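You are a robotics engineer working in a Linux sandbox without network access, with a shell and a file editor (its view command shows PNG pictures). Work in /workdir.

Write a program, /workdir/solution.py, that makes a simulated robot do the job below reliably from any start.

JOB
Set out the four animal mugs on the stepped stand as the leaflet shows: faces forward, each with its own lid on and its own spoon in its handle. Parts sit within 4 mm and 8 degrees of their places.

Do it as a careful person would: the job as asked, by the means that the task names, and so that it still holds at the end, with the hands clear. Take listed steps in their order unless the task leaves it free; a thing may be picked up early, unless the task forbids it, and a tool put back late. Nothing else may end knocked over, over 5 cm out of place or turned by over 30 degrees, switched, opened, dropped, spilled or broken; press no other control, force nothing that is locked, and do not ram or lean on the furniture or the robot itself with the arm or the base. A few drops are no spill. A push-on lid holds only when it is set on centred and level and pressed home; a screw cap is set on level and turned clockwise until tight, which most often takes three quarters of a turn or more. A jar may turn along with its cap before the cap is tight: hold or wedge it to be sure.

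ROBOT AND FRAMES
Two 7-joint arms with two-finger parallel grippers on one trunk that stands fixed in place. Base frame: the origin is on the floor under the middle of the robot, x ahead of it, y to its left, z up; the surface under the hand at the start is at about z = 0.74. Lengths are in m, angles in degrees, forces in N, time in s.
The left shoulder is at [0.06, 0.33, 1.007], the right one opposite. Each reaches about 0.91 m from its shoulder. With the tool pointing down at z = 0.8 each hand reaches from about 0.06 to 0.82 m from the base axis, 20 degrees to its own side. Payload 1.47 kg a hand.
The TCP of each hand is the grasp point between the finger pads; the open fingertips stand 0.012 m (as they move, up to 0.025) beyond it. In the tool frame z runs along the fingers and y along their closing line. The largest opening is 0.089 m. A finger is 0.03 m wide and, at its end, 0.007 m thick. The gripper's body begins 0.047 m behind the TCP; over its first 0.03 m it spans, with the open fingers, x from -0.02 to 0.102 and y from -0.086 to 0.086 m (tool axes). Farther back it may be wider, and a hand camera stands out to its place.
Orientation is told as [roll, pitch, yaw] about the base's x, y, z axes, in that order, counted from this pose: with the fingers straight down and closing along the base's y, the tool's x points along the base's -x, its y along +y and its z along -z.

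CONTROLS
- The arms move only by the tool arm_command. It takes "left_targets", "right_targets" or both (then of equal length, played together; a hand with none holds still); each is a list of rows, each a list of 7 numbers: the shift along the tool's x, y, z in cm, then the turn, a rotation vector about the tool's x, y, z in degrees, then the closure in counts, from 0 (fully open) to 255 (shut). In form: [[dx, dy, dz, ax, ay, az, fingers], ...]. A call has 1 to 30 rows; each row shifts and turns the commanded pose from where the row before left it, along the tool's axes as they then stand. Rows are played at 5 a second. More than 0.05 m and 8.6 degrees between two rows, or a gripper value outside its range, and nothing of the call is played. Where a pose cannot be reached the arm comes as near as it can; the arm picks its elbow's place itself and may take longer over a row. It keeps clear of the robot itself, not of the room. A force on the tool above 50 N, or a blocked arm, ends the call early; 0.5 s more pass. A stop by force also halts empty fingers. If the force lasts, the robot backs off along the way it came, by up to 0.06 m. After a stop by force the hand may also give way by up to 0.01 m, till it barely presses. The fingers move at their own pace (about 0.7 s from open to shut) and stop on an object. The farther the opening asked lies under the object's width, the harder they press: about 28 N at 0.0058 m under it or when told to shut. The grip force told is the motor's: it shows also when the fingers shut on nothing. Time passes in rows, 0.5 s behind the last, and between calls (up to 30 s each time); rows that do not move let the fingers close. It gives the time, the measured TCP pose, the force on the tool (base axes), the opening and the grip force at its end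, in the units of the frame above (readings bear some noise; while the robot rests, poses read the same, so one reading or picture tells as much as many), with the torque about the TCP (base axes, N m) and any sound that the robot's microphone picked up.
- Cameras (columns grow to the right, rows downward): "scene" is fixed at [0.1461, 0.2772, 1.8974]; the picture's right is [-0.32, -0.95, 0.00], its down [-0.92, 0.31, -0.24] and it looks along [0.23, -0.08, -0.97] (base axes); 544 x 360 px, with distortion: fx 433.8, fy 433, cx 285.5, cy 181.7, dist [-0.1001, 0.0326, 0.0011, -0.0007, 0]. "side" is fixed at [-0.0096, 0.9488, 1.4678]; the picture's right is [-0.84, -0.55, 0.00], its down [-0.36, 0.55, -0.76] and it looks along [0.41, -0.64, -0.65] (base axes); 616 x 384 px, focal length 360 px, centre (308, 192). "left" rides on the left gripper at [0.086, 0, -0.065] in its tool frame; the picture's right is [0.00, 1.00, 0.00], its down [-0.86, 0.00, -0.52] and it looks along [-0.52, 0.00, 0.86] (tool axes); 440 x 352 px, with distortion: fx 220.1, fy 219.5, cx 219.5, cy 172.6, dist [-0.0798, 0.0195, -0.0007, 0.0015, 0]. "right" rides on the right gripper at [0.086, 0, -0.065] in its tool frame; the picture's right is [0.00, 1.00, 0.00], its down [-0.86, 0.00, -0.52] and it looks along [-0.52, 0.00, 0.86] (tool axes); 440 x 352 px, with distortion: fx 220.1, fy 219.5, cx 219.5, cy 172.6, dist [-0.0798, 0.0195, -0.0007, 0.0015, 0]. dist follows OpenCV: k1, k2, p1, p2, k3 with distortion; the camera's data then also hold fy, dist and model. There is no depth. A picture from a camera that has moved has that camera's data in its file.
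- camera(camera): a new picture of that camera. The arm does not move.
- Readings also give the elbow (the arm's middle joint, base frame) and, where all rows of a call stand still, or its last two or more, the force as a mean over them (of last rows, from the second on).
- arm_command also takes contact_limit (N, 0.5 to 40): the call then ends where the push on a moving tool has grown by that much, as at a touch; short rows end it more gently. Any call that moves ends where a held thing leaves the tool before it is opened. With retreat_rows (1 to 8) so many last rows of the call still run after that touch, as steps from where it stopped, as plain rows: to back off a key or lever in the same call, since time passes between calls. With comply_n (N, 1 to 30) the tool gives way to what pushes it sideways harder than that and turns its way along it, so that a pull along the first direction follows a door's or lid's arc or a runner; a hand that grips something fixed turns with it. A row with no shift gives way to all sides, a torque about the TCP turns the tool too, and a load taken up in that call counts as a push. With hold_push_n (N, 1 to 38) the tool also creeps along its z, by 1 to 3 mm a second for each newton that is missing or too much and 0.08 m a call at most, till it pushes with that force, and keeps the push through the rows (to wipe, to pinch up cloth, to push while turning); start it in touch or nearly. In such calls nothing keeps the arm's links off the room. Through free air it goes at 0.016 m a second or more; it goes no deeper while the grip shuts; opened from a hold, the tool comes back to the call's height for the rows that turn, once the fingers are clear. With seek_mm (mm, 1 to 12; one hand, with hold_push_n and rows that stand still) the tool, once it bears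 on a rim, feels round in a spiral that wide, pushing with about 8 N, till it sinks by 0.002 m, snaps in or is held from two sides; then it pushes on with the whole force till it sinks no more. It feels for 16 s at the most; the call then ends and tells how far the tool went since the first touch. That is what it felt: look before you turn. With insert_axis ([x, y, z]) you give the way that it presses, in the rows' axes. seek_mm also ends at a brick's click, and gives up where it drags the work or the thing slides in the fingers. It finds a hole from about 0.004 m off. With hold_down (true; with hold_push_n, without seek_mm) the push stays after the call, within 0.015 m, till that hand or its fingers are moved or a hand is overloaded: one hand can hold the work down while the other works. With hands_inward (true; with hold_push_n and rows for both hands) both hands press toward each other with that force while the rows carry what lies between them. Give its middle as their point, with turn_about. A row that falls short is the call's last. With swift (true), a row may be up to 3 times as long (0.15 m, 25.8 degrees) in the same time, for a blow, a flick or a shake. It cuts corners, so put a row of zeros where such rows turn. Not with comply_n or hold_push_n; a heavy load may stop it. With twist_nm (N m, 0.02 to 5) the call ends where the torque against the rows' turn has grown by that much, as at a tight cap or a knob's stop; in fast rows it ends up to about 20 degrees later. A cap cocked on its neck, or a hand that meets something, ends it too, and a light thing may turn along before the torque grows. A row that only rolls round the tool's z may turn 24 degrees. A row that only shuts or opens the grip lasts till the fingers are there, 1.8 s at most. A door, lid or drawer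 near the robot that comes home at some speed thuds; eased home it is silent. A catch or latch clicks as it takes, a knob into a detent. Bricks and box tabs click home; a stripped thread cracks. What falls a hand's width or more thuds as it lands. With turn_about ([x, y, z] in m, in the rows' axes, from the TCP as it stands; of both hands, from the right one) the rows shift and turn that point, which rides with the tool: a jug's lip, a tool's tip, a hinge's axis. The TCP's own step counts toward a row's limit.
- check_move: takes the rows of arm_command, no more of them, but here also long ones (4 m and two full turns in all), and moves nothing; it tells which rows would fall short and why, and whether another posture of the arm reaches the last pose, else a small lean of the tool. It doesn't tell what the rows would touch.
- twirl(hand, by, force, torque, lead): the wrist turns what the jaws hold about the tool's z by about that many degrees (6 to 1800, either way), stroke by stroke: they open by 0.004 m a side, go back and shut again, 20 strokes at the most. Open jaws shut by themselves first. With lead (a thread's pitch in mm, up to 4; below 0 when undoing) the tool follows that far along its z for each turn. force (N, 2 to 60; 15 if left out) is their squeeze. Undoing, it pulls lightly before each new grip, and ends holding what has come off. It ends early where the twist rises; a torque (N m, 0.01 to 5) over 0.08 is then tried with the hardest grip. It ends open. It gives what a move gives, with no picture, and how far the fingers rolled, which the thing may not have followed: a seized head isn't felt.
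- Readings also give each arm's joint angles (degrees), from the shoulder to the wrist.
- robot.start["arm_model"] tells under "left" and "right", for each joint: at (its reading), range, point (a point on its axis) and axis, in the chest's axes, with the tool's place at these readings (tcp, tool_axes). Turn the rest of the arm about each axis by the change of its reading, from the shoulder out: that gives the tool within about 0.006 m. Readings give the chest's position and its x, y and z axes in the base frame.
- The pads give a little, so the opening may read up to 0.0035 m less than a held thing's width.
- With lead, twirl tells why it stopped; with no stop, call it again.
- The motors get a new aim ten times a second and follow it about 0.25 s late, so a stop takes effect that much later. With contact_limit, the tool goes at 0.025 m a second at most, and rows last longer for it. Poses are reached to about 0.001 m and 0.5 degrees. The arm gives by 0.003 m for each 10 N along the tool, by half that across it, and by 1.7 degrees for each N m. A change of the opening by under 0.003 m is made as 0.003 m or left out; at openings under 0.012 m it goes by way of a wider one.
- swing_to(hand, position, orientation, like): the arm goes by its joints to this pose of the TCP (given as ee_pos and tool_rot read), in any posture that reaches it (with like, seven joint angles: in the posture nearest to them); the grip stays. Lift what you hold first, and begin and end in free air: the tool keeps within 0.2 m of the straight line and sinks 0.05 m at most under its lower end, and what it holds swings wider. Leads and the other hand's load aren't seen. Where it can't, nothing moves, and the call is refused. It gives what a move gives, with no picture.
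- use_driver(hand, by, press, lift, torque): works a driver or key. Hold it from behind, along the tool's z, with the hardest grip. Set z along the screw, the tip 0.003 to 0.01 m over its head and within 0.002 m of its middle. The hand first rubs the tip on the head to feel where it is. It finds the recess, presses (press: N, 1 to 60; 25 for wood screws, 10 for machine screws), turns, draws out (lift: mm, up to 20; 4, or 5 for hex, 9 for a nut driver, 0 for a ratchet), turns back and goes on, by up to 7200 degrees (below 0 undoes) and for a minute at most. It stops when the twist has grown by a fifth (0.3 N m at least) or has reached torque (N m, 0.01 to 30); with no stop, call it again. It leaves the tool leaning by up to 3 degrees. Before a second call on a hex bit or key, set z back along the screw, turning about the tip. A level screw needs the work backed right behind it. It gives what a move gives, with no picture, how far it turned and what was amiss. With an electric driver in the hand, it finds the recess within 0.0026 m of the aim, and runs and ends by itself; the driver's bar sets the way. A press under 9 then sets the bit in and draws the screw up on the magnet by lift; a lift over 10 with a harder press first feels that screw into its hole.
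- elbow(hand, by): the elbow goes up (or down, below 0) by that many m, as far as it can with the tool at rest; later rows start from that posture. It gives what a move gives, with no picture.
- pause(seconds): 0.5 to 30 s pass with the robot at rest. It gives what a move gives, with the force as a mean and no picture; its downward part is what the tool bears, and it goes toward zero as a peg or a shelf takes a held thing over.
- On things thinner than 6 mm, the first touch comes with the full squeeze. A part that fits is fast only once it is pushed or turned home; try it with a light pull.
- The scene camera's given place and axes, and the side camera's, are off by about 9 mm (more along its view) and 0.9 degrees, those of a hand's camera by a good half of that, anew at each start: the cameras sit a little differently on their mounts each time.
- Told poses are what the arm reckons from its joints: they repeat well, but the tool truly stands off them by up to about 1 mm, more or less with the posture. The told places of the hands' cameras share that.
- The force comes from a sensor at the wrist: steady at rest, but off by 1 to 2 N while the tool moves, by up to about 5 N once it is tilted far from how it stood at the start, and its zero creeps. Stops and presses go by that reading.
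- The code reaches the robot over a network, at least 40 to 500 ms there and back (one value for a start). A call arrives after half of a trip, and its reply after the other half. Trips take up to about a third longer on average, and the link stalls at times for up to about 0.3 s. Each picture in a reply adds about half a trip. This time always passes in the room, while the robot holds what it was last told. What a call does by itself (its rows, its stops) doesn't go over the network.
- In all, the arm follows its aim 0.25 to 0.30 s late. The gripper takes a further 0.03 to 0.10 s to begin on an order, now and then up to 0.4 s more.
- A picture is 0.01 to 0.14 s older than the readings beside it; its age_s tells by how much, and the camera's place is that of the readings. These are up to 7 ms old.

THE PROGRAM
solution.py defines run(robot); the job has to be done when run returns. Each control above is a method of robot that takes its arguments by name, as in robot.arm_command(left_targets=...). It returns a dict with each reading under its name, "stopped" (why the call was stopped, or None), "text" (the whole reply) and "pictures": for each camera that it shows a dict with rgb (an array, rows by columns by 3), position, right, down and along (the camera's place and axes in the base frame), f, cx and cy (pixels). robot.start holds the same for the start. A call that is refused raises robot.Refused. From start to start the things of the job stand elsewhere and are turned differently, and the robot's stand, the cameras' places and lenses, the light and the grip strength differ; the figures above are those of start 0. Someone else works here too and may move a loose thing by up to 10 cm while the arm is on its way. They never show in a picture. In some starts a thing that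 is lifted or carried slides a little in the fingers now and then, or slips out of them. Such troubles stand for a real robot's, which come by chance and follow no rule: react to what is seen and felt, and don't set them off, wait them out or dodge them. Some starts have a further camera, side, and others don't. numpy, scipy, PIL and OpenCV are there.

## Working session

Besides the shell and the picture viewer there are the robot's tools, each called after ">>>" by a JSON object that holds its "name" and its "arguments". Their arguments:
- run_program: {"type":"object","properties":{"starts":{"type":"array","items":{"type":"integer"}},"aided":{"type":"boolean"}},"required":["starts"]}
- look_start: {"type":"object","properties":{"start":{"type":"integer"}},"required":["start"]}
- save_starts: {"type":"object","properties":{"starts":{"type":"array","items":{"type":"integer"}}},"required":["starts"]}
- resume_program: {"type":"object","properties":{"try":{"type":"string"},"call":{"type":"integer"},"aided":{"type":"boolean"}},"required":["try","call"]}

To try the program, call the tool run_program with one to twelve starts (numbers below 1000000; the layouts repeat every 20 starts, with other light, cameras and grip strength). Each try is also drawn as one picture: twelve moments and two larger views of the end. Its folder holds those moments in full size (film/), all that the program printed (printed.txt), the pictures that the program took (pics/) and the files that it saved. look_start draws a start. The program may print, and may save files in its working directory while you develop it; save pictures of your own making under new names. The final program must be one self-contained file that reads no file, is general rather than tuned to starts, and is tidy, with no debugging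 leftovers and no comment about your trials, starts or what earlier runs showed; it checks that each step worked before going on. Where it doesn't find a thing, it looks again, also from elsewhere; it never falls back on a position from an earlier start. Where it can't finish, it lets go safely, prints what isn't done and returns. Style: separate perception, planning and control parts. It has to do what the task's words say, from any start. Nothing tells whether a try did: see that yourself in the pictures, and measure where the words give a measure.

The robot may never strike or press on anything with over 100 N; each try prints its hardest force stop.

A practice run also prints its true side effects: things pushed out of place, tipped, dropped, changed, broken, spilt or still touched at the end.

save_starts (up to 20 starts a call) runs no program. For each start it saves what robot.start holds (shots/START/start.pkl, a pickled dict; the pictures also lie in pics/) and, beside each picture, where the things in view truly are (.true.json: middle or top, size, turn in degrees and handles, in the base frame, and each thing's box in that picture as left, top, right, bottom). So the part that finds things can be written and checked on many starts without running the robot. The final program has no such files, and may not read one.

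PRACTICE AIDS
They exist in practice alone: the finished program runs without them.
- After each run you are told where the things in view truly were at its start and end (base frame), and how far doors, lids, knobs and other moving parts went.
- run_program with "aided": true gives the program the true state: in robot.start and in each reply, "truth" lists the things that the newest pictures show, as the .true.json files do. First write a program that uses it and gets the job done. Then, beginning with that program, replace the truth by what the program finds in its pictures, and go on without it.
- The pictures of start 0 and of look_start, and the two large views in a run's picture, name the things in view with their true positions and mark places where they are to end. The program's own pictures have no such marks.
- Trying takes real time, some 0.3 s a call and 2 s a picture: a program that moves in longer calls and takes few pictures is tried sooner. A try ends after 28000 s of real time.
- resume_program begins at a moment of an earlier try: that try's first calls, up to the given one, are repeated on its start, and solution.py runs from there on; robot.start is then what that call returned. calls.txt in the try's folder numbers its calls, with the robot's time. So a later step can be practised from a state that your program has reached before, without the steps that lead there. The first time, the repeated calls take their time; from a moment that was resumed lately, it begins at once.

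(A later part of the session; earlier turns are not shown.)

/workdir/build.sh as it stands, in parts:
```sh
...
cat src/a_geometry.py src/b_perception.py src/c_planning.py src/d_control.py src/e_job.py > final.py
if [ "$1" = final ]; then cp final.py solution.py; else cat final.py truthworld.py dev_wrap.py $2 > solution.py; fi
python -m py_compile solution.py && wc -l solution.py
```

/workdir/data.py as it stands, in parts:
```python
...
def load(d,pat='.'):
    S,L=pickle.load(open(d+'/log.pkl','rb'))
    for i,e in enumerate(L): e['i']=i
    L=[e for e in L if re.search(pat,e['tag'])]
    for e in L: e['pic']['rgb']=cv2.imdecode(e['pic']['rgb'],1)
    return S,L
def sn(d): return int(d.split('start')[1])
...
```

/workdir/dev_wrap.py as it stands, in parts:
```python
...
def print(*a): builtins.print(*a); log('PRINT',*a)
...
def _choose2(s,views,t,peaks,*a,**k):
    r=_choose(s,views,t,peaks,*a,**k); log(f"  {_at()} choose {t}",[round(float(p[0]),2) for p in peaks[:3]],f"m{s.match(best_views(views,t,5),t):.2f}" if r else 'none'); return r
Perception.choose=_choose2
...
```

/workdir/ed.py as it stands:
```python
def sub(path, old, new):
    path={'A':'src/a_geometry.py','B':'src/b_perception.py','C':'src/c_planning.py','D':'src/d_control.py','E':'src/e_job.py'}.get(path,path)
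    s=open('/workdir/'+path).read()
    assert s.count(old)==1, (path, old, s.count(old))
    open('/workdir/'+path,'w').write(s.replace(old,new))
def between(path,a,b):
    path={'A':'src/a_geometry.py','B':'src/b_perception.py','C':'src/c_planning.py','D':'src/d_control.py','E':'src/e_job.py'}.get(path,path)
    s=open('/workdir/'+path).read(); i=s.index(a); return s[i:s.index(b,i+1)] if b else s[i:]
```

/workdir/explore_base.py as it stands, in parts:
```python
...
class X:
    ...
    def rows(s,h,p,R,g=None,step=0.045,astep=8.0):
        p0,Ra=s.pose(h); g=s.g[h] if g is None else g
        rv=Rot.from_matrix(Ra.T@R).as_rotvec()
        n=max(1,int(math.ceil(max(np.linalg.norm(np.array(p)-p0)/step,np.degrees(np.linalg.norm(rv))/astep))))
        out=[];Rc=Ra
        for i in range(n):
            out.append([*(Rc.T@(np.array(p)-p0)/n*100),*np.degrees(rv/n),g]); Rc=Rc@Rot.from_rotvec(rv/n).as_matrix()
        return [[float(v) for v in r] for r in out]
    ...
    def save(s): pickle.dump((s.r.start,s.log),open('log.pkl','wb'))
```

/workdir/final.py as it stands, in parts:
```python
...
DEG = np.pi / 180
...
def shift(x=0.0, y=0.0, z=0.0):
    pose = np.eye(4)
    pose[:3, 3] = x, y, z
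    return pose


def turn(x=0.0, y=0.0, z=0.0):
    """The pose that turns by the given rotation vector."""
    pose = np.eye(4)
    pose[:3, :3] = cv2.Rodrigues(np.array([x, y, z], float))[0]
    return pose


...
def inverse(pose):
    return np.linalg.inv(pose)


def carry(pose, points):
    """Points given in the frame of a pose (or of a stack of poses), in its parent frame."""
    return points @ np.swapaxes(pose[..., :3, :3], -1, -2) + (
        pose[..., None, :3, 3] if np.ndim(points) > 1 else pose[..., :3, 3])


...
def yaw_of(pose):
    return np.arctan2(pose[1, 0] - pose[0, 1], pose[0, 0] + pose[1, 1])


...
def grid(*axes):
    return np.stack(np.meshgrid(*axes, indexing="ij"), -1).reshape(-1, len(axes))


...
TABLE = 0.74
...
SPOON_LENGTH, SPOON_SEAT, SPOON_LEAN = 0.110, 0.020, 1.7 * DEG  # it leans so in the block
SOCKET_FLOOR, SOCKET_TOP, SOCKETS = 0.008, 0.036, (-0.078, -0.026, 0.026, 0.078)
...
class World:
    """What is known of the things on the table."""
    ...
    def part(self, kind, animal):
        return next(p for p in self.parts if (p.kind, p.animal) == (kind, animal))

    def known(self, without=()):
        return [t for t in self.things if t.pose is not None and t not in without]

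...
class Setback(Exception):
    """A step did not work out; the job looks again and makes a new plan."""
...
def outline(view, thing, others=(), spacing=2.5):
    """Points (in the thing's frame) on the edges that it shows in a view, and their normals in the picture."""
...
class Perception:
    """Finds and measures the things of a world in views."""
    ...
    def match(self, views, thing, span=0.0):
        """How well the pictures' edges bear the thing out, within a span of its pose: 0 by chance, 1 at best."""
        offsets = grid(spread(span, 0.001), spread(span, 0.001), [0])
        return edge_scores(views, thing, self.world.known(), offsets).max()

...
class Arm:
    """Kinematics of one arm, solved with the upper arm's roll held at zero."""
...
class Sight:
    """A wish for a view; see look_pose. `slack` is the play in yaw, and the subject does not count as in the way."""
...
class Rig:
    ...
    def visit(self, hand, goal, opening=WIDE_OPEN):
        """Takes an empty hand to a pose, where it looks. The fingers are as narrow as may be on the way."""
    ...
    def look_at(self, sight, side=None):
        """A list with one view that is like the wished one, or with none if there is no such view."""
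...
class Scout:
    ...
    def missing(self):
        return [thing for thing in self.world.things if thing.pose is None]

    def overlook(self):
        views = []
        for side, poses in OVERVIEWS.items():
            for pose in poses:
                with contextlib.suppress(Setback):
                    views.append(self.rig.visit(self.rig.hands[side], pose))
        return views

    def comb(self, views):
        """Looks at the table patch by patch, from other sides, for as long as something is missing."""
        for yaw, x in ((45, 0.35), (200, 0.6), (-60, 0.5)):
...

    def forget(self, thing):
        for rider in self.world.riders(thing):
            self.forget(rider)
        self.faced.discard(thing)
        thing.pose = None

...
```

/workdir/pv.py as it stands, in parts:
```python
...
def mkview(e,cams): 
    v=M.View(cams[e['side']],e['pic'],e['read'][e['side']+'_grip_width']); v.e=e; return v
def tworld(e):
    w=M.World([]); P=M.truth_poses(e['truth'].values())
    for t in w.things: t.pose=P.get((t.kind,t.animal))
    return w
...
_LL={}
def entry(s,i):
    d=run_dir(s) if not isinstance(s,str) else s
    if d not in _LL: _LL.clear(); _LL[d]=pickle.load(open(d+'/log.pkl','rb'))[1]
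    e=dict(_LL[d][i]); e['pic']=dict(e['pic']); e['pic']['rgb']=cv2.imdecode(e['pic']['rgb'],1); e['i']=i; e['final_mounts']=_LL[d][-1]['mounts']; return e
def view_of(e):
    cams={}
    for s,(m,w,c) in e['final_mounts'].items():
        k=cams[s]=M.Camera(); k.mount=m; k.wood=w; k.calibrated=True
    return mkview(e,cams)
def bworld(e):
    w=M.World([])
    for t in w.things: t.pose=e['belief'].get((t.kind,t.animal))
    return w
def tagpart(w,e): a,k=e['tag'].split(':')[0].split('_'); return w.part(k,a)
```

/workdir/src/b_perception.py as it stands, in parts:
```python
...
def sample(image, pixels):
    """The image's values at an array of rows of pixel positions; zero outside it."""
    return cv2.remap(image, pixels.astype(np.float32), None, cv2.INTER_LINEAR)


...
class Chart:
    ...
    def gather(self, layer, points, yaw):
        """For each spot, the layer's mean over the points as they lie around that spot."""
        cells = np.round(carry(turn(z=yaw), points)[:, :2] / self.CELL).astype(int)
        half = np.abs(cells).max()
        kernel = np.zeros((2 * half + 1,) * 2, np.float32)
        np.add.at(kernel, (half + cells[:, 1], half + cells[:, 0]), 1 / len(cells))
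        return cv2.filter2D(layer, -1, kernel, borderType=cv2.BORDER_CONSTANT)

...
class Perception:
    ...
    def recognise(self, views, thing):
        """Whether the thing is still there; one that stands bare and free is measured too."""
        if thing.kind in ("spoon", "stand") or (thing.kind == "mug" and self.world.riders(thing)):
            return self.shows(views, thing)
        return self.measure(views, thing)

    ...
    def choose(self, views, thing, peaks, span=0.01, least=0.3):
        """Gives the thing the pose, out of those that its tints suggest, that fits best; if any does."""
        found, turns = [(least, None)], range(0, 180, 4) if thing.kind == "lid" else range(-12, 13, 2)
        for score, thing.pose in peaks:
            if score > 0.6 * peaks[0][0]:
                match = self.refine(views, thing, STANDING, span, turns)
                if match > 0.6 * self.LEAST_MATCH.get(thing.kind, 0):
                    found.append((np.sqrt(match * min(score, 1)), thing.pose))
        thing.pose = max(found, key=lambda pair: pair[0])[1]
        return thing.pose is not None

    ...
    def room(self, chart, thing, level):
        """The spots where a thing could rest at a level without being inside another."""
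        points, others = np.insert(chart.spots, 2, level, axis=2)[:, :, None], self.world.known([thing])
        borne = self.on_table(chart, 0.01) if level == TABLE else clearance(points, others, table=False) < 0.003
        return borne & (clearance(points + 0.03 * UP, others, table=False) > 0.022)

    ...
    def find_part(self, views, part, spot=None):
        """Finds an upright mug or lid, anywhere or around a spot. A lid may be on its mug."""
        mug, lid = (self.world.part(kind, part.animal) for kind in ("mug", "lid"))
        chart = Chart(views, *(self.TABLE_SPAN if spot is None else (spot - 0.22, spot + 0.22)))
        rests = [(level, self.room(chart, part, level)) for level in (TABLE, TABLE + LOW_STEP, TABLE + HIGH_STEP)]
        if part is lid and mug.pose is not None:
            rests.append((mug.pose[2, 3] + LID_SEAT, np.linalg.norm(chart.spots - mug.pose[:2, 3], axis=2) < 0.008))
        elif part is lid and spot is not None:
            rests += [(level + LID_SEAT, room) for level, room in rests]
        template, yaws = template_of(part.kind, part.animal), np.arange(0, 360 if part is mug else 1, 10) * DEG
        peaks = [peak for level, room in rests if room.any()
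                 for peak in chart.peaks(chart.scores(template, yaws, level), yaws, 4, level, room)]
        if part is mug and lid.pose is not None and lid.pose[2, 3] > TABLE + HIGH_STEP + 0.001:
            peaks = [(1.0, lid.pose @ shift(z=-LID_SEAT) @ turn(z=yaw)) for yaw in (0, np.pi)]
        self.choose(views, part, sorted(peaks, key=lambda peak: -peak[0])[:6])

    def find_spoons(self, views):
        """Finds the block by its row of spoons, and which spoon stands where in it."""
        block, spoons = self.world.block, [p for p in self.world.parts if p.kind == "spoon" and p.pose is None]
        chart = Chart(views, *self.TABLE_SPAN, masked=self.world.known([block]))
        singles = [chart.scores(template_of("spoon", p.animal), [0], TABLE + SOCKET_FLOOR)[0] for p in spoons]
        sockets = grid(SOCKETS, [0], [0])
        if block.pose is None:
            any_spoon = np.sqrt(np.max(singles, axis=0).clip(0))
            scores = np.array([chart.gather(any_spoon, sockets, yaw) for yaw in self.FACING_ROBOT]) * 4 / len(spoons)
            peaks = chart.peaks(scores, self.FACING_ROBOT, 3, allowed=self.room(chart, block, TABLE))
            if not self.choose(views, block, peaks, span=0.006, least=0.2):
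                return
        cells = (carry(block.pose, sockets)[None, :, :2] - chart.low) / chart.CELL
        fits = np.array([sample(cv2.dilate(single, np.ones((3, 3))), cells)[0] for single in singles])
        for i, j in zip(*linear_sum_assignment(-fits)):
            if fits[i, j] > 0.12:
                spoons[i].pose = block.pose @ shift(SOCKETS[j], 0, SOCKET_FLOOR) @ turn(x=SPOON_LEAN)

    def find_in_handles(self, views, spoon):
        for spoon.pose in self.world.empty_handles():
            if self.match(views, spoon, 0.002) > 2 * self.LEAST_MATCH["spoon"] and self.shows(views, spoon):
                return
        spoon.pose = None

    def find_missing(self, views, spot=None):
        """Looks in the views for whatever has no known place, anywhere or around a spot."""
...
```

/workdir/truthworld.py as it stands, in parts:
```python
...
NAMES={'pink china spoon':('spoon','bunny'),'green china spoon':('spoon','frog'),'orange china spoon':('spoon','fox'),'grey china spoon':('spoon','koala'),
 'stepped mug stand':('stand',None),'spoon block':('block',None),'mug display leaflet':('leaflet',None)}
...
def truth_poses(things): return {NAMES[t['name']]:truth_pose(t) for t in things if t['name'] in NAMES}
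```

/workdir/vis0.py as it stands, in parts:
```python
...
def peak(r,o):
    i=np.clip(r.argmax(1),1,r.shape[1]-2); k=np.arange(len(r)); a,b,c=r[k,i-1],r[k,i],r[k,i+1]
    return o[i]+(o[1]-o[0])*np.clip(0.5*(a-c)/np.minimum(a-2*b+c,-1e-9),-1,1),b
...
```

View /workdir/v/a.png

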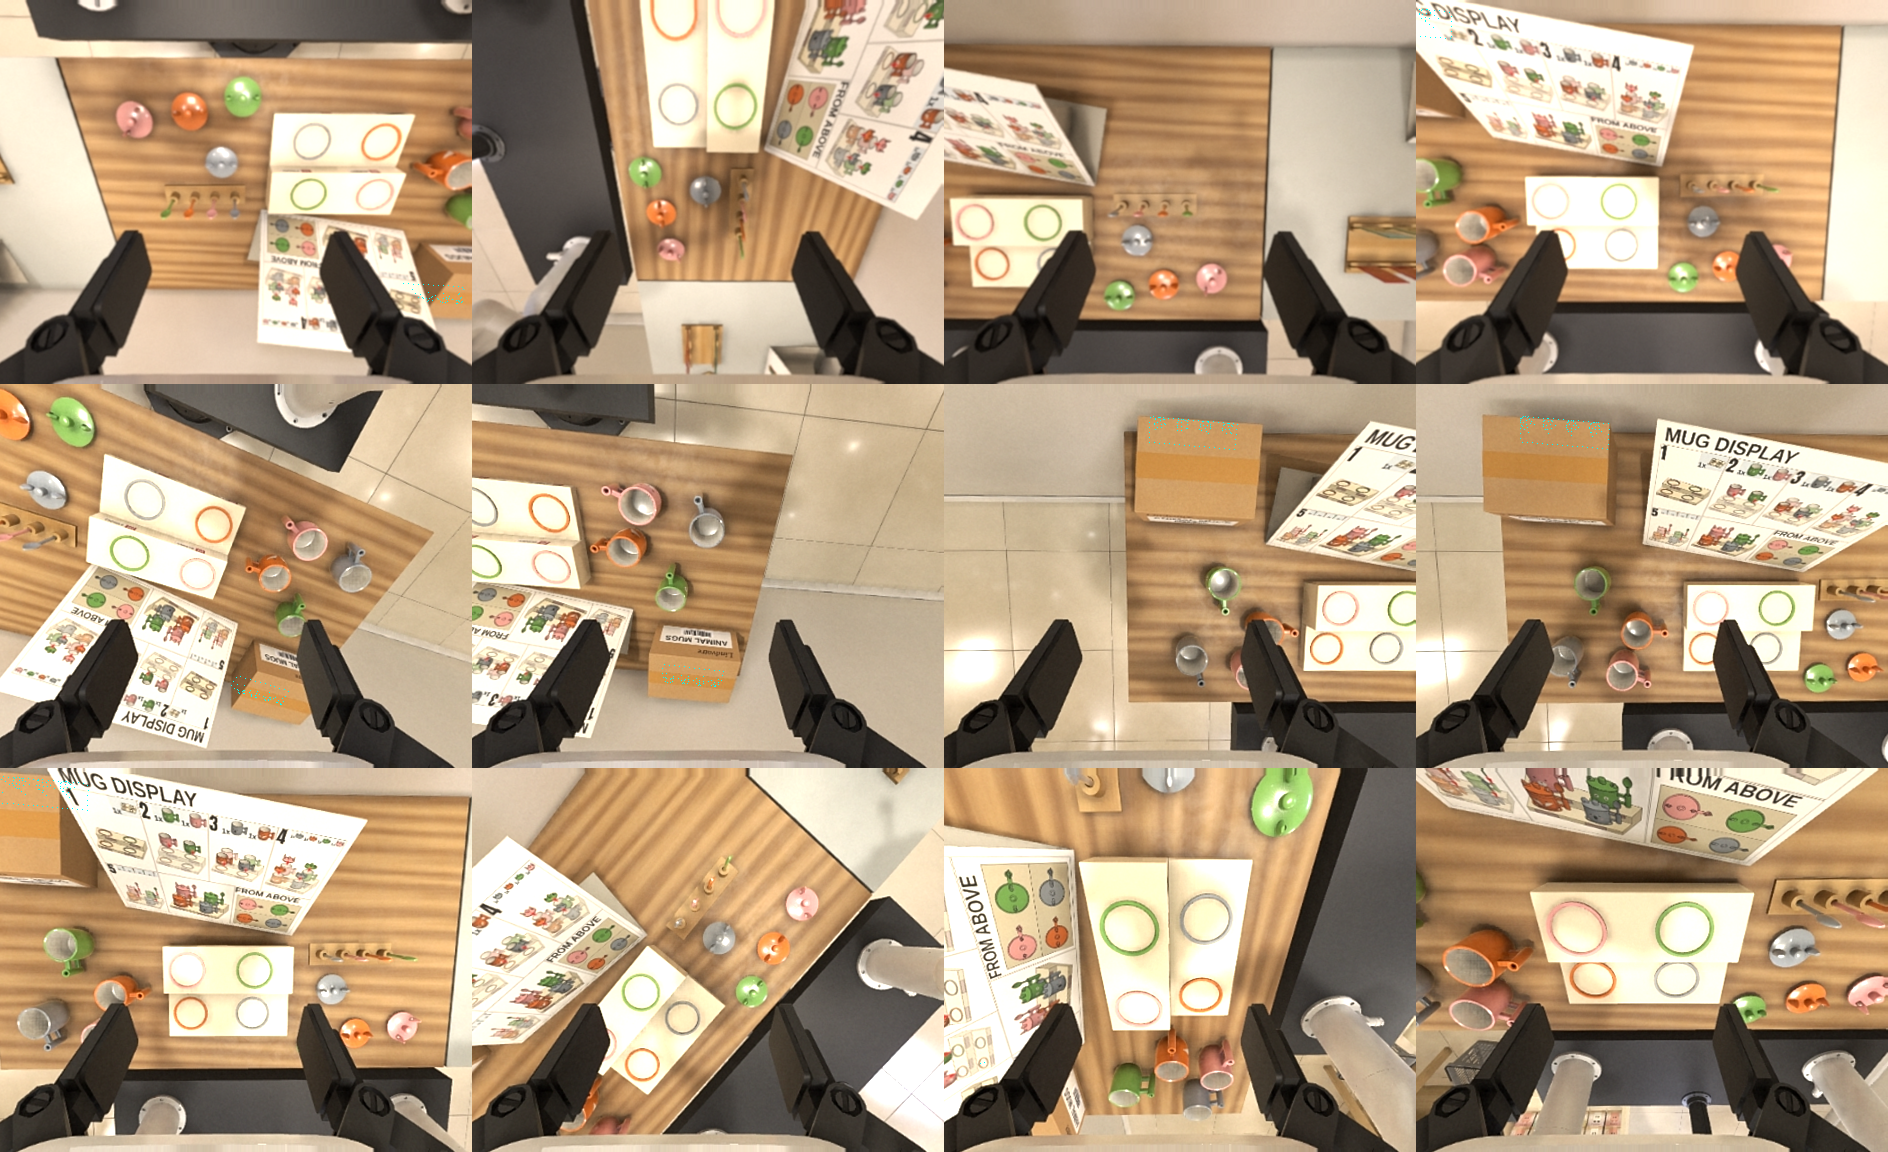

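```bash
cd /workdir && python - <<'EOF'
from ed import *
old=between('B','''        sockets = grid(SOCKETS, [0], [0])
''','''    def find_in_handles''')
sub('B',old,'''        sockets = grid(SOCKETS, [0], [0])

        def seating(pose):
            """For a block at a pose: each spoon, the socket that suits it best, and how well."""
            cells = (carry(pose, sockets)[None, :, :2] - chart.low) / chart.CELL
            fits = np.array([sample(cv2.dilate(single, np.ones((3, 3))), cells)[0] for single in singles]).clip(0)
            return [(spoons[i], SOCKETS[j], fits[i, j]) for i, j in zip(*linear_sum_assignment(-np.sqrt(fits)))]

        if block.pose is None:
            any_spoon = np.sqrt(np.max(singles, axis=0).clip(0))
            scores = np.array([chart.gather(any_spoon, sockets, yaw) for yaw in self.FACING_ROBOT])
            peaks = [(np.mean([np.sqrt(seat[2]) for seat in seating(pose)]) ** 2, pose) for _, pose in chart.peaks(
                scores, self.FACING_ROBOT, 12, allowed=self.room(chart, block, TABLE))]
            if not self.choose(views, block, peaks, span=0.006, least=0.2):
                return
        for spoon, socket, score in seating(block.pose):
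            if score > 0.12:
                spoon.pose = block.pose @ shift(socket, 0, SOCKET_FLOOR) @ turn(x=SPOON_LEAN)

''')
sub('B','''        for score, thing.pose in peaks:
            if score > 0.6 * peaks[0][0]:
''','''        peaks = sorted(peaks, key=lambda peak: -peak[0])[:6]
        for score, thing.pose in peaks:
            if score > 0.6 * peaks[0][0]:
''')
sub('B','''        self.choose(views, part, sorted(peaks, key=lambda peak: -peak[0])[:6])''','''        self.choose(views, part, peaks)''')
old=between('E','''        views = []
        for yaw in (0, 90, 180, 270):
            views += self.rig.look_at(Sight(np.append(spot''','''    def forget''')
sub('E',old,'''        def update(near):
            if thing.pose is not None and not self.perception.recognise(views, thing):
                self.forget(thing)
            self.perception.find_missing(views, near)

        views = []
        for yaw in (0, 90, 180, 270):
            views += self.rig.look_at(Sight(np.append(spot, TABLE + 0.06), yaw * DEG, 62 * DEG, 0.32))
            if len(views) > 1:
                update(spot)
                if not self.missing():
                    return
        views += self.overlook()
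        update(None)
        self.comb(views)

''')
sub('E','''                    views.append(self.rig.visit(self.rig.hands[side], pose))
        return views
''','''                    views.append(self.rig.visit(self.rig.hands[side], pose))
        if not views:
            raise Setback("no hand can look over the table")
        return views
''')
sub('dev_wrap.py',"[round(float(p[0]),2) for p in peaks[:3]]","sorted([round(float(p[0]),2) for p in peaks])[::-1][:3]")
EOF
cat > t_survey.py <<'EOF'
from pv import *
import pv
src=open('src/b_perception.py').read()
log=[]
class P2(M.Perception):
    def refine(s,views,t,*a):
        m=super().refine(views,t,*a); log.append((t,m,t.pose)); return m
    def choose(s,views,t,peaks,*a,**k):
        del log[:]; r=super().choose(views,t,peaks,*a,**k); pk=sorted(peaks,key=lambda p:-p[0])
        T=s.T.get((t.kind,t.animal)); 
        if T is None or t.kind=='leaflet': return r
        sc=[(np.sqrt(max(m,0)*min(p[0],1)),np.linalg.norm((pose-T)[:2,3])<.012 and (t.kind=='lid' or abs(M.yaw_of(M.inverse(T)@pose))<.15),m,p[0]) for (_,m,pose),p in zip(log,pk)]
        good=max([x for x in sc if x[1]],default=(0,0,0,0)); bad=max([x for x in sc if not x[1]],default=(0,0,0,0))
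        if good[0]-bad[0]<0.15 or t.kind=='block': print('  ',t,'good %.2f (m%.2f s%.2f) bad %.2f (m%.2f s%.2f)'%(good[0],*good[2:],bad[0],*bad[2:]),[round(float(p[0]),2) for p in pk[:3]],end='')
        return r
for d in sorted(sum([glob.glob('runs/'+p+'*') for p in sys.argv[1:]],[])):
    entry(d,0); L=pv._LL[d]; S=pickle.load(open(d+'/log.pkl','rb'))[0]
    chest=np.array(S['chest position']); w=M.World([M.Arm(S['arm_model'][s],chest).shoulder for s in('left','right')]); P=P2(w)
    idx=[i for i,e in enumerate(L) if e['tag']=='survey/overlook']; P.T=M.truth_poses(L[max(i for i,e in enumerate(L) if e['tag']=='survey')]['truth'].values())
    print(sn(d),end=''); P.find_missing([mkview(entry(d,i),P.cameras) for i in idx])
    print('',[str(t) for t in w.things if t.pose is None or (t.kind,t.animal) in P.T and t.kind!='leaflet' and np.linalg.norm((t.pose-P.T[t.kind,t.animal])[:2,3])>.012],flush=True)
EOF
export OMP_NUM_THREADS=1 OPENBLAS_NUM_THREADS=1; (timeout 560 python t_survey.py 019 012 015 > v/s1.txt 2>&1 &  timeout 560 python t_survey.py 013 014 > v/s2.txt 2>&1; wait); cat v/s1.txt v/s2.txt
```

```text
Traceback (most recent call last):
  File "/workdir/t_survey.py", line 19, in <module>
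    idx=[i for i,e in enumerate(L) if e['tag']=='survey/overlook']; P.T=M.truth_poses(L[max(i for i,e in enumerate(L) if e['tag']=='survey')]['truth'].values())
                                                                                        ~~~^^^^^^^^^^^^^^^^^^^^^^^^^^^^^^^^^^^^^^^^^^^^^^^^^
ValueError: max() iterable argument is empty
202   block good 0.41 (m0.23 s0.73) bad 0.00 (m0.00 s0.00) [0.73, 0.42, 0.4] []
203   block good 0.50 (m0.32 s0.79) bad 0.30 (m0.19 s0.48) [0.79, 0.48, 0.46] []
204   block good 0.43 (m0.25 s0.74) bad 0.00 (m0.00 s0.00) [0.74, 0.43, 0.43] []
205   block good 0.43 (m0.27 s0.69) bad 0.28 (m0.19 s0.42) [0.69, 0.42, 0.38] []
206   block good 0.50 (m0.30 s0.84) bad 0.30 (m0.18 s0.51) [0.84, 0.51, 0.47] []
207   block good 0.47 (m0.30 s0.73) bad 0.00 (m0.00 s0.00) [0.73, 0.41, 0.41] []
208   block good 0.44 (m0.26 s0.76) bad 0.30 (m0.19 s0.46) [0.76, 0.46, 0.45] []
209   block good 0.45 (m0.26 s0.78) bad 0.00 (m0.00 s0.00) [0.78, 0.46, 0.44] []
210   block good 0.46 (m0.27 s0.77) bad 0.00 (m0.00 s0.00) [0.77, 0.45, 0.44] []
211   block good 0.43 (m0.26 s0.70) bad 0.25 (m0.14 s0.42) [0.7, 0.42, 0.39] []
212   block good 0.51 (m0.34 s0.78) bad 0.36 (m0.25 s0.53) [0.78, 0.53, 0.43] []
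213   block good 0.40 (m0.21 s0.75) bad 0.00 (m0.00 s0.00) [0.75, 0.44, 0.4] []
214   block good 0.48 (m0.30 s0.74) bad 0.31 (m0.20 s0.48) [0.74, 0.48, 0.41] []
215   block good 0.40 (m0.24 s0.67) bad 0.25 (m0.15 s0.43) [0.67, 0.43, 0.38] []
216   block good 0.50 (m0.32 s0.78) bad 0.00 (m0.00 s0.00) [0.78, 0.47, 0.44] []
217   block good 0.47 (m0.30 s0.73) bad 0.00 (m0.00 s0.00) [0.73, 0.42, 0.42] []
218   block good 0.47 (m0.30 s0.75) bad 0.32 (m0.21 s0.50) [0.75, 0.5, 0.42] []
219   block good 0.41 (m0.25 s0.68) bad 0.27 (m0.16 s0.45) [0.68, 0.45, 0.38] []
222   block good 0.43 (m0.23 s0.77) bad 0.00 (m0.00 s0.00) [0.77, 0.44, 0.43] []
```

```bash
cd /workdir && export OMP_NUM_THREADS=1 OPENBLAS_NUM_THREADS=1; (timeout 560 python t_survey.py 019_start30[0-5] 015 > v/s1.txt 2>&1 &  timeout 560 python t_survey.py 019_start30[6-9] 019_start31 > v/s2.txt 2>&1; wait); cat v/s1.txt v/s2.txt; sed -n '/koala lid left grasp/,/FIND_AGAIN/p' runs/019_start302/dev.txt | cut -c1-160 | head -8; sed -n '241,250p' runs/019_start302/calls.txt; sed -n '175,180p' runs/019_start309/calls.txt
```

```text
224   block good 0.41 (m0.24 s0.70) bad 0.26 (m0.16 s0.44) [0.7, 0.44, 0.39] []
233   block good 0.42 (m0.25 s0.69) bad 0.25 (m0.13 s0.46) [0.69, 0.46, 0.41] []
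300   block good 0.46 (m0.30 s0.70) bad 0.31 (m0.22 s0.44) [0.7, 0.44, 0.4] []
301   block good 0.52 (m0.35 s0.76) bad 0.33 (m0.23 s0.49) [0.76, 0.49, 0.43] []
302   block good 0.40 (m0.23 s0.72) bad 0.28 (m0.18 s0.45) [0.72, 0.45, 0.4] []
303   block good 0.47 (m0.30 s0.75) bad 0.00 (m0.00 s0.00) [0.75, 0.44, 0.43] []
304   block good 0.38 (m0.23 s0.63) bad 0.00 (m0.00 s0.00) [0.63, 0.36, 0.35] []
305   block good 0.49 (m0.32 s0.74) bad 0.00 (m0.00 s0.00) [0.74, 0.44, 0.4] []
306   block good 0.46 (m0.27 s0.76) bad 0.31 (m0.20 s0.49) [0.76, 0.49, 0.44] []
307   block good 0.44 (m0.28 s0.72) bad 0.27 (m0.16 s0.46) [0.72, 0.46, 0.41] []
308   block good 0.45 (m0.29 s0.71) bad 0.00 (m0.00 s0.00) [0.71, 0.42, 0.41] []
309   block good 0.44 (m0.26 s0.76) bad 0.00 (m0.00 s0.00) [0.76, 0.45, 0.43] []
310   block good 0.48 (m0.29 s0.81) bad 0.00 (m0.00 s0.00) [0.81, 0.46, 0.45] []
311   block good 0.33 (m0.19 s0.59) bad 0.00 (m0.00 s0.00) [0.59, 0.34, 0.04] []
koala lid left grasp[  0.   0. 180.] cost0.0 t 363.8
  n239 p54 measure koala lid ok m0.63 d[-0.1  0.3 -0. ] err[0.5 0.3 0.  0.2]
  n242 p55 measure koala lid ok m0.64 d[-0.1 -0.2 -0. ] err[0.4 0.1 0.  0.2]
  STOP 245 koala_lid:move/set_down stopped in row 3 (left hand): the held thing left the tool; the commanded pose is now the measured one
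  SETBACK move n250 p55: the koala lid is not where it was
  n257 p57 measure koala lid FAIL m0.02 d[ 0. -0.  0.] err[  0.5 -23.7   0.   -2.8]
  n257 p57 choose koala lid [1.0, 0.27, 0.24] m0.55
  n257 p57 find_missing(2) still missing: []
241 376.9 s arm_command
242 377.0 s camera
243 378.5 s arm_command
244 380.0 s arm_command
245 381.9 s arm_command
246 383.1 s pause
247 384.3 s pause
248 385.6 s arm_command
249 386.7 s arm_command
250 388.2 s arm_command
175 297.5 s arm_command
176 297.6 s camera
177 298.9 s arm_command
178 300.3 s arm_command
179 301.5 s pause
180 302.6 s pause
```

```bash
cd /workdir && cat > t_moved.py <<'EOF'
from pv import *
import pv
for d in sorted(sum([glob.glob('runs/'+p+'*') for p in sys.argv[1:]],[])):
    entry(d,0); L=pv._LL[d]; last={}
    for i,e in enumerate(L):
        for n in e['fresh']:
            t=e['truth'][n]
            if n not in M.NAMES: continue
            c=np.array(t['centre'])
            if n in last:
                j,c0=last[n]; k,a=M.NAMES[n]
                if np.linalg.norm((c-c0)[:2])>.02 and abs(c[2]-c0[2])<.003 and k!='spoon' and t['foot_top_z'][0]<.745 and not any(('%s_%s:'%(a,k)) in x['tag'] and 'watch' in x['tag'] for x in L[j:i+1]):
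                    print(sn(d),n,'%.0f mm'%(1000*np.linalg.norm(c-c0)),'between',j,L[j]['tag'],'and',i,e['tag'],'t',L[j]['read']['t'],e['read']['t'])
            last[n]=i,c
EOF
OMP_NUM_THREADS=1 python t_moved.py 013 014 015 019
```

```text
203 koala mug 62 mm between 27 bunny_mug:move/verify and 28 koala_mug:move/reach_for t 211.9 218.7
206 koala mug 68 mm between 28 koala_mug:move/reach_for and 29 koala_mug:move/reach_for t 188.9 193.0
207 bunny mug 66 mm between 23 bunny_mug:move/reach_for and 24 bunny_mug:move/reach_for t 191.0 195.8
210 fox lid 79 mm between 61 fox_lid:study_lid and 62 fox_lid:study_lid t 398.0 403.2
212 frog mug 76 mm between 17 survey and 18 frog_mug:move/reach_for t 126.7 140.4
216 frog lid 91 mm between 38 frog_lid:study_lid and 39 frog_lid:study_lid t 311.3 318.4
222 frog mug 90 mm between 18 frog_mug:move/reach_for and 19 frog_mug:move/reach_for t 156.5 162.5
233 bunny lid 93 mm between 71 frog_lid:move/verify and 72 bunny_lid:study_lid t 399.2 404.9
302 koala lid 24 mm between 55 koala_lid:move/reach_for and 56 koala_lid:find_again t 376.9 392.0
305 frog mug 87 mm between 17 survey and 18 frog_mug:move/reach_for t 135.0 150.6
306 frog mug 60 mm between 17 survey and 18 frog_mug:move/reach_for t 128.8 143.2
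307 koala mug 97 mm between 28 koala_mug:move/reach_for and 29 koala_mug:move/reach_for t 205.9 209.9
311 spoon block 79 mm between 65 koala_lid:study_lid and 66 koala_lid:study_lid t 526.2 533.1
```

```bash
cd /workdir && cat > t_nb.py <<'EOF'
from pv import *
import pv
rng=np.random.default_rng(0); rows=[]
for d in sorted(sum([glob.glob('runs/'+p+'*') for p in sys.argv[2:]],[])):
    entry(d,0); L=pv._LL[d]; prev=None
    for i,e0 in enumerate(L):
        tag=e0['tag']; first=tag!=prev; prev=tag
        if not (tag.endswith('reach_for') and first or re.search(r':study_(lid|spoon)$',tag)): continue
        e=entry(d,i); w=bworld(e); tw=tworld(e); part=tagpart(w,e); v=view_of(e); P=M.Perception(w)
        for t,tt in zip(w.things,tw.things):
            if t is part or t.kind not in('mug','lid','block') or t.pose is None or tt.pose is None: continue
            dist=np.linalg.norm((t.pose-part.pose)[:2,3])
            if dist>.25 or np.linalg.norm((t.pose-tt.pose)[:3,3])>.01: continue
            n=len(M.outline(v,t,w.known())[0])
            if n<30: rows.append((('mug','lid','block').index(t.kind),n,0,0,dist,sn(d),i,0)); continue
            m=P.match([v],t,0.003); keep=t.pose; a=rng.uniform(0,6.28); r=rng.uniform(.05,.1)
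            t.pose=M.shift(r*np.cos(a),r*np.sin(a))@keep; n2=len(M.outline(v,t,w.known())[0]); m2=P.match([v],t,0.003) if n2>60 else np.nan; t.pose=keep
            rows.append((('mug','lid','block').index(t.kind),n,m,m2,dist,sn(d),i,keep[2,3]>.745))
np.save(sys.argv[1],np.array(rows))
EOF
export OMP_NUM_THREADS=1 OPENBLAS_NUM_THREADS=1; (timeout 560 python t_nb.py v/n1 014 > v/s1.txt 2>&1 &  timeout 560 python t_nb.py v/n2 019 > v/s2.txt 2>&1; wait); cat v/s1.txt v/s2.txt; python - <<'EOF'
import numpy as np
np.set_printoptions(precision=2,suppress=True,linewidth=200)
r=np.vstack([np.load('v/n1.npy'),np.load('v/n2.npy')])
for k,name in enumerate(('mug','lid','block')):
  for up in (0,1):
    for lo,hi in((30,60),(60,100),(100,1e4)):
        x=r[(r[:,0]==k)&(r[:,1]>=lo)&(r[:,1]<hi)&(r[:,7]==up)]
        if len(x): print(name,'on stand' if up else 'table',lo,len(x),'true',np.percentile(x[:,2],[0,1,5,50]),'false',np.nanpercentile(x[:,3],[50,75,90,100]), x[np.argmin(x[:,2]),5:7])
  print(name,'unseen share within 0.15:',(r[(r[:,0]==k)&(r[:,4]<.15),1]<60).mean())
EOF
```

```text
mug table 30 7 true [0.32 0.32 0.32 0.41] false [0.06 0.08 0.08 0.09] [310.  18.]
mug table 60 6 true [0.44 0.44 0.46 0.54] false [0.08 0.15 0.17 0.19] [310.  18.]
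mug table 100 69 true [0.31 0.37 0.42 0.59] false [0.04 0.07 0.11 0.24] [304.  18.]
mug on stand 30 56 true [0.2  0.21 0.25 0.42] false [0.04 0.09 0.12 0.31] [301.  78.]
mug on stand 60 48 true [0.22 0.26 0.3  0.45] false [0.05 0.12 0.15 0.29] [306.  76.]
mug on stand 100 109 true [0.24 0.29 0.35 0.51] false [0.05 0.12 0.21 0.49] [212.  83.]
mug unseen share within 0.15: 0.2962962962962963
lid table 30 12 true [0.48 0.48 0.48 0.53] false [0.04 0.06 0.07 0.07] [304.  47.]
lid table 60 34 true [0.29 0.34 0.43 0.55] false [0.05 0.07 0.08 0.15] [215.  38.]
lid table 100 128 true [0.46 0.49 0.51 0.6 ] false [0.02 0.05 0.07 0.12] [219.  39.]
lid on stand 30 10 true [0.33 0.33 0.36 0.46] false [0.11 0.11 0.11 0.11] [217.  85.]
lid on stand 60 16 true [0.24 0.28 0.42 0.54] false [0.07 0.08 0.1  0.11] [219.  72.]
lid on stand 100 20 true [0.38 0.39 0.42 0.52] false [0.04 0.07 0.11 0.13] [223.  79.]
lid unseen share within 0.15: 0.3333333333333333
block table 30 10 true [0.37 0.37 0.37 0.42] false [0.05 0.06 0.09 0.11] [219.  47.]
block table 60 19 true [0.35 0.35 0.36 0.47] false [0.08 0.14 0.21 0.24] [212.  42.]
block table 100 274 true [0.26 0.32 0.37 0.48] false [0.05 0.1  0.14 0.45] [213.  74.]
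block unseen share within 0.15: 0.06584362139917696
```

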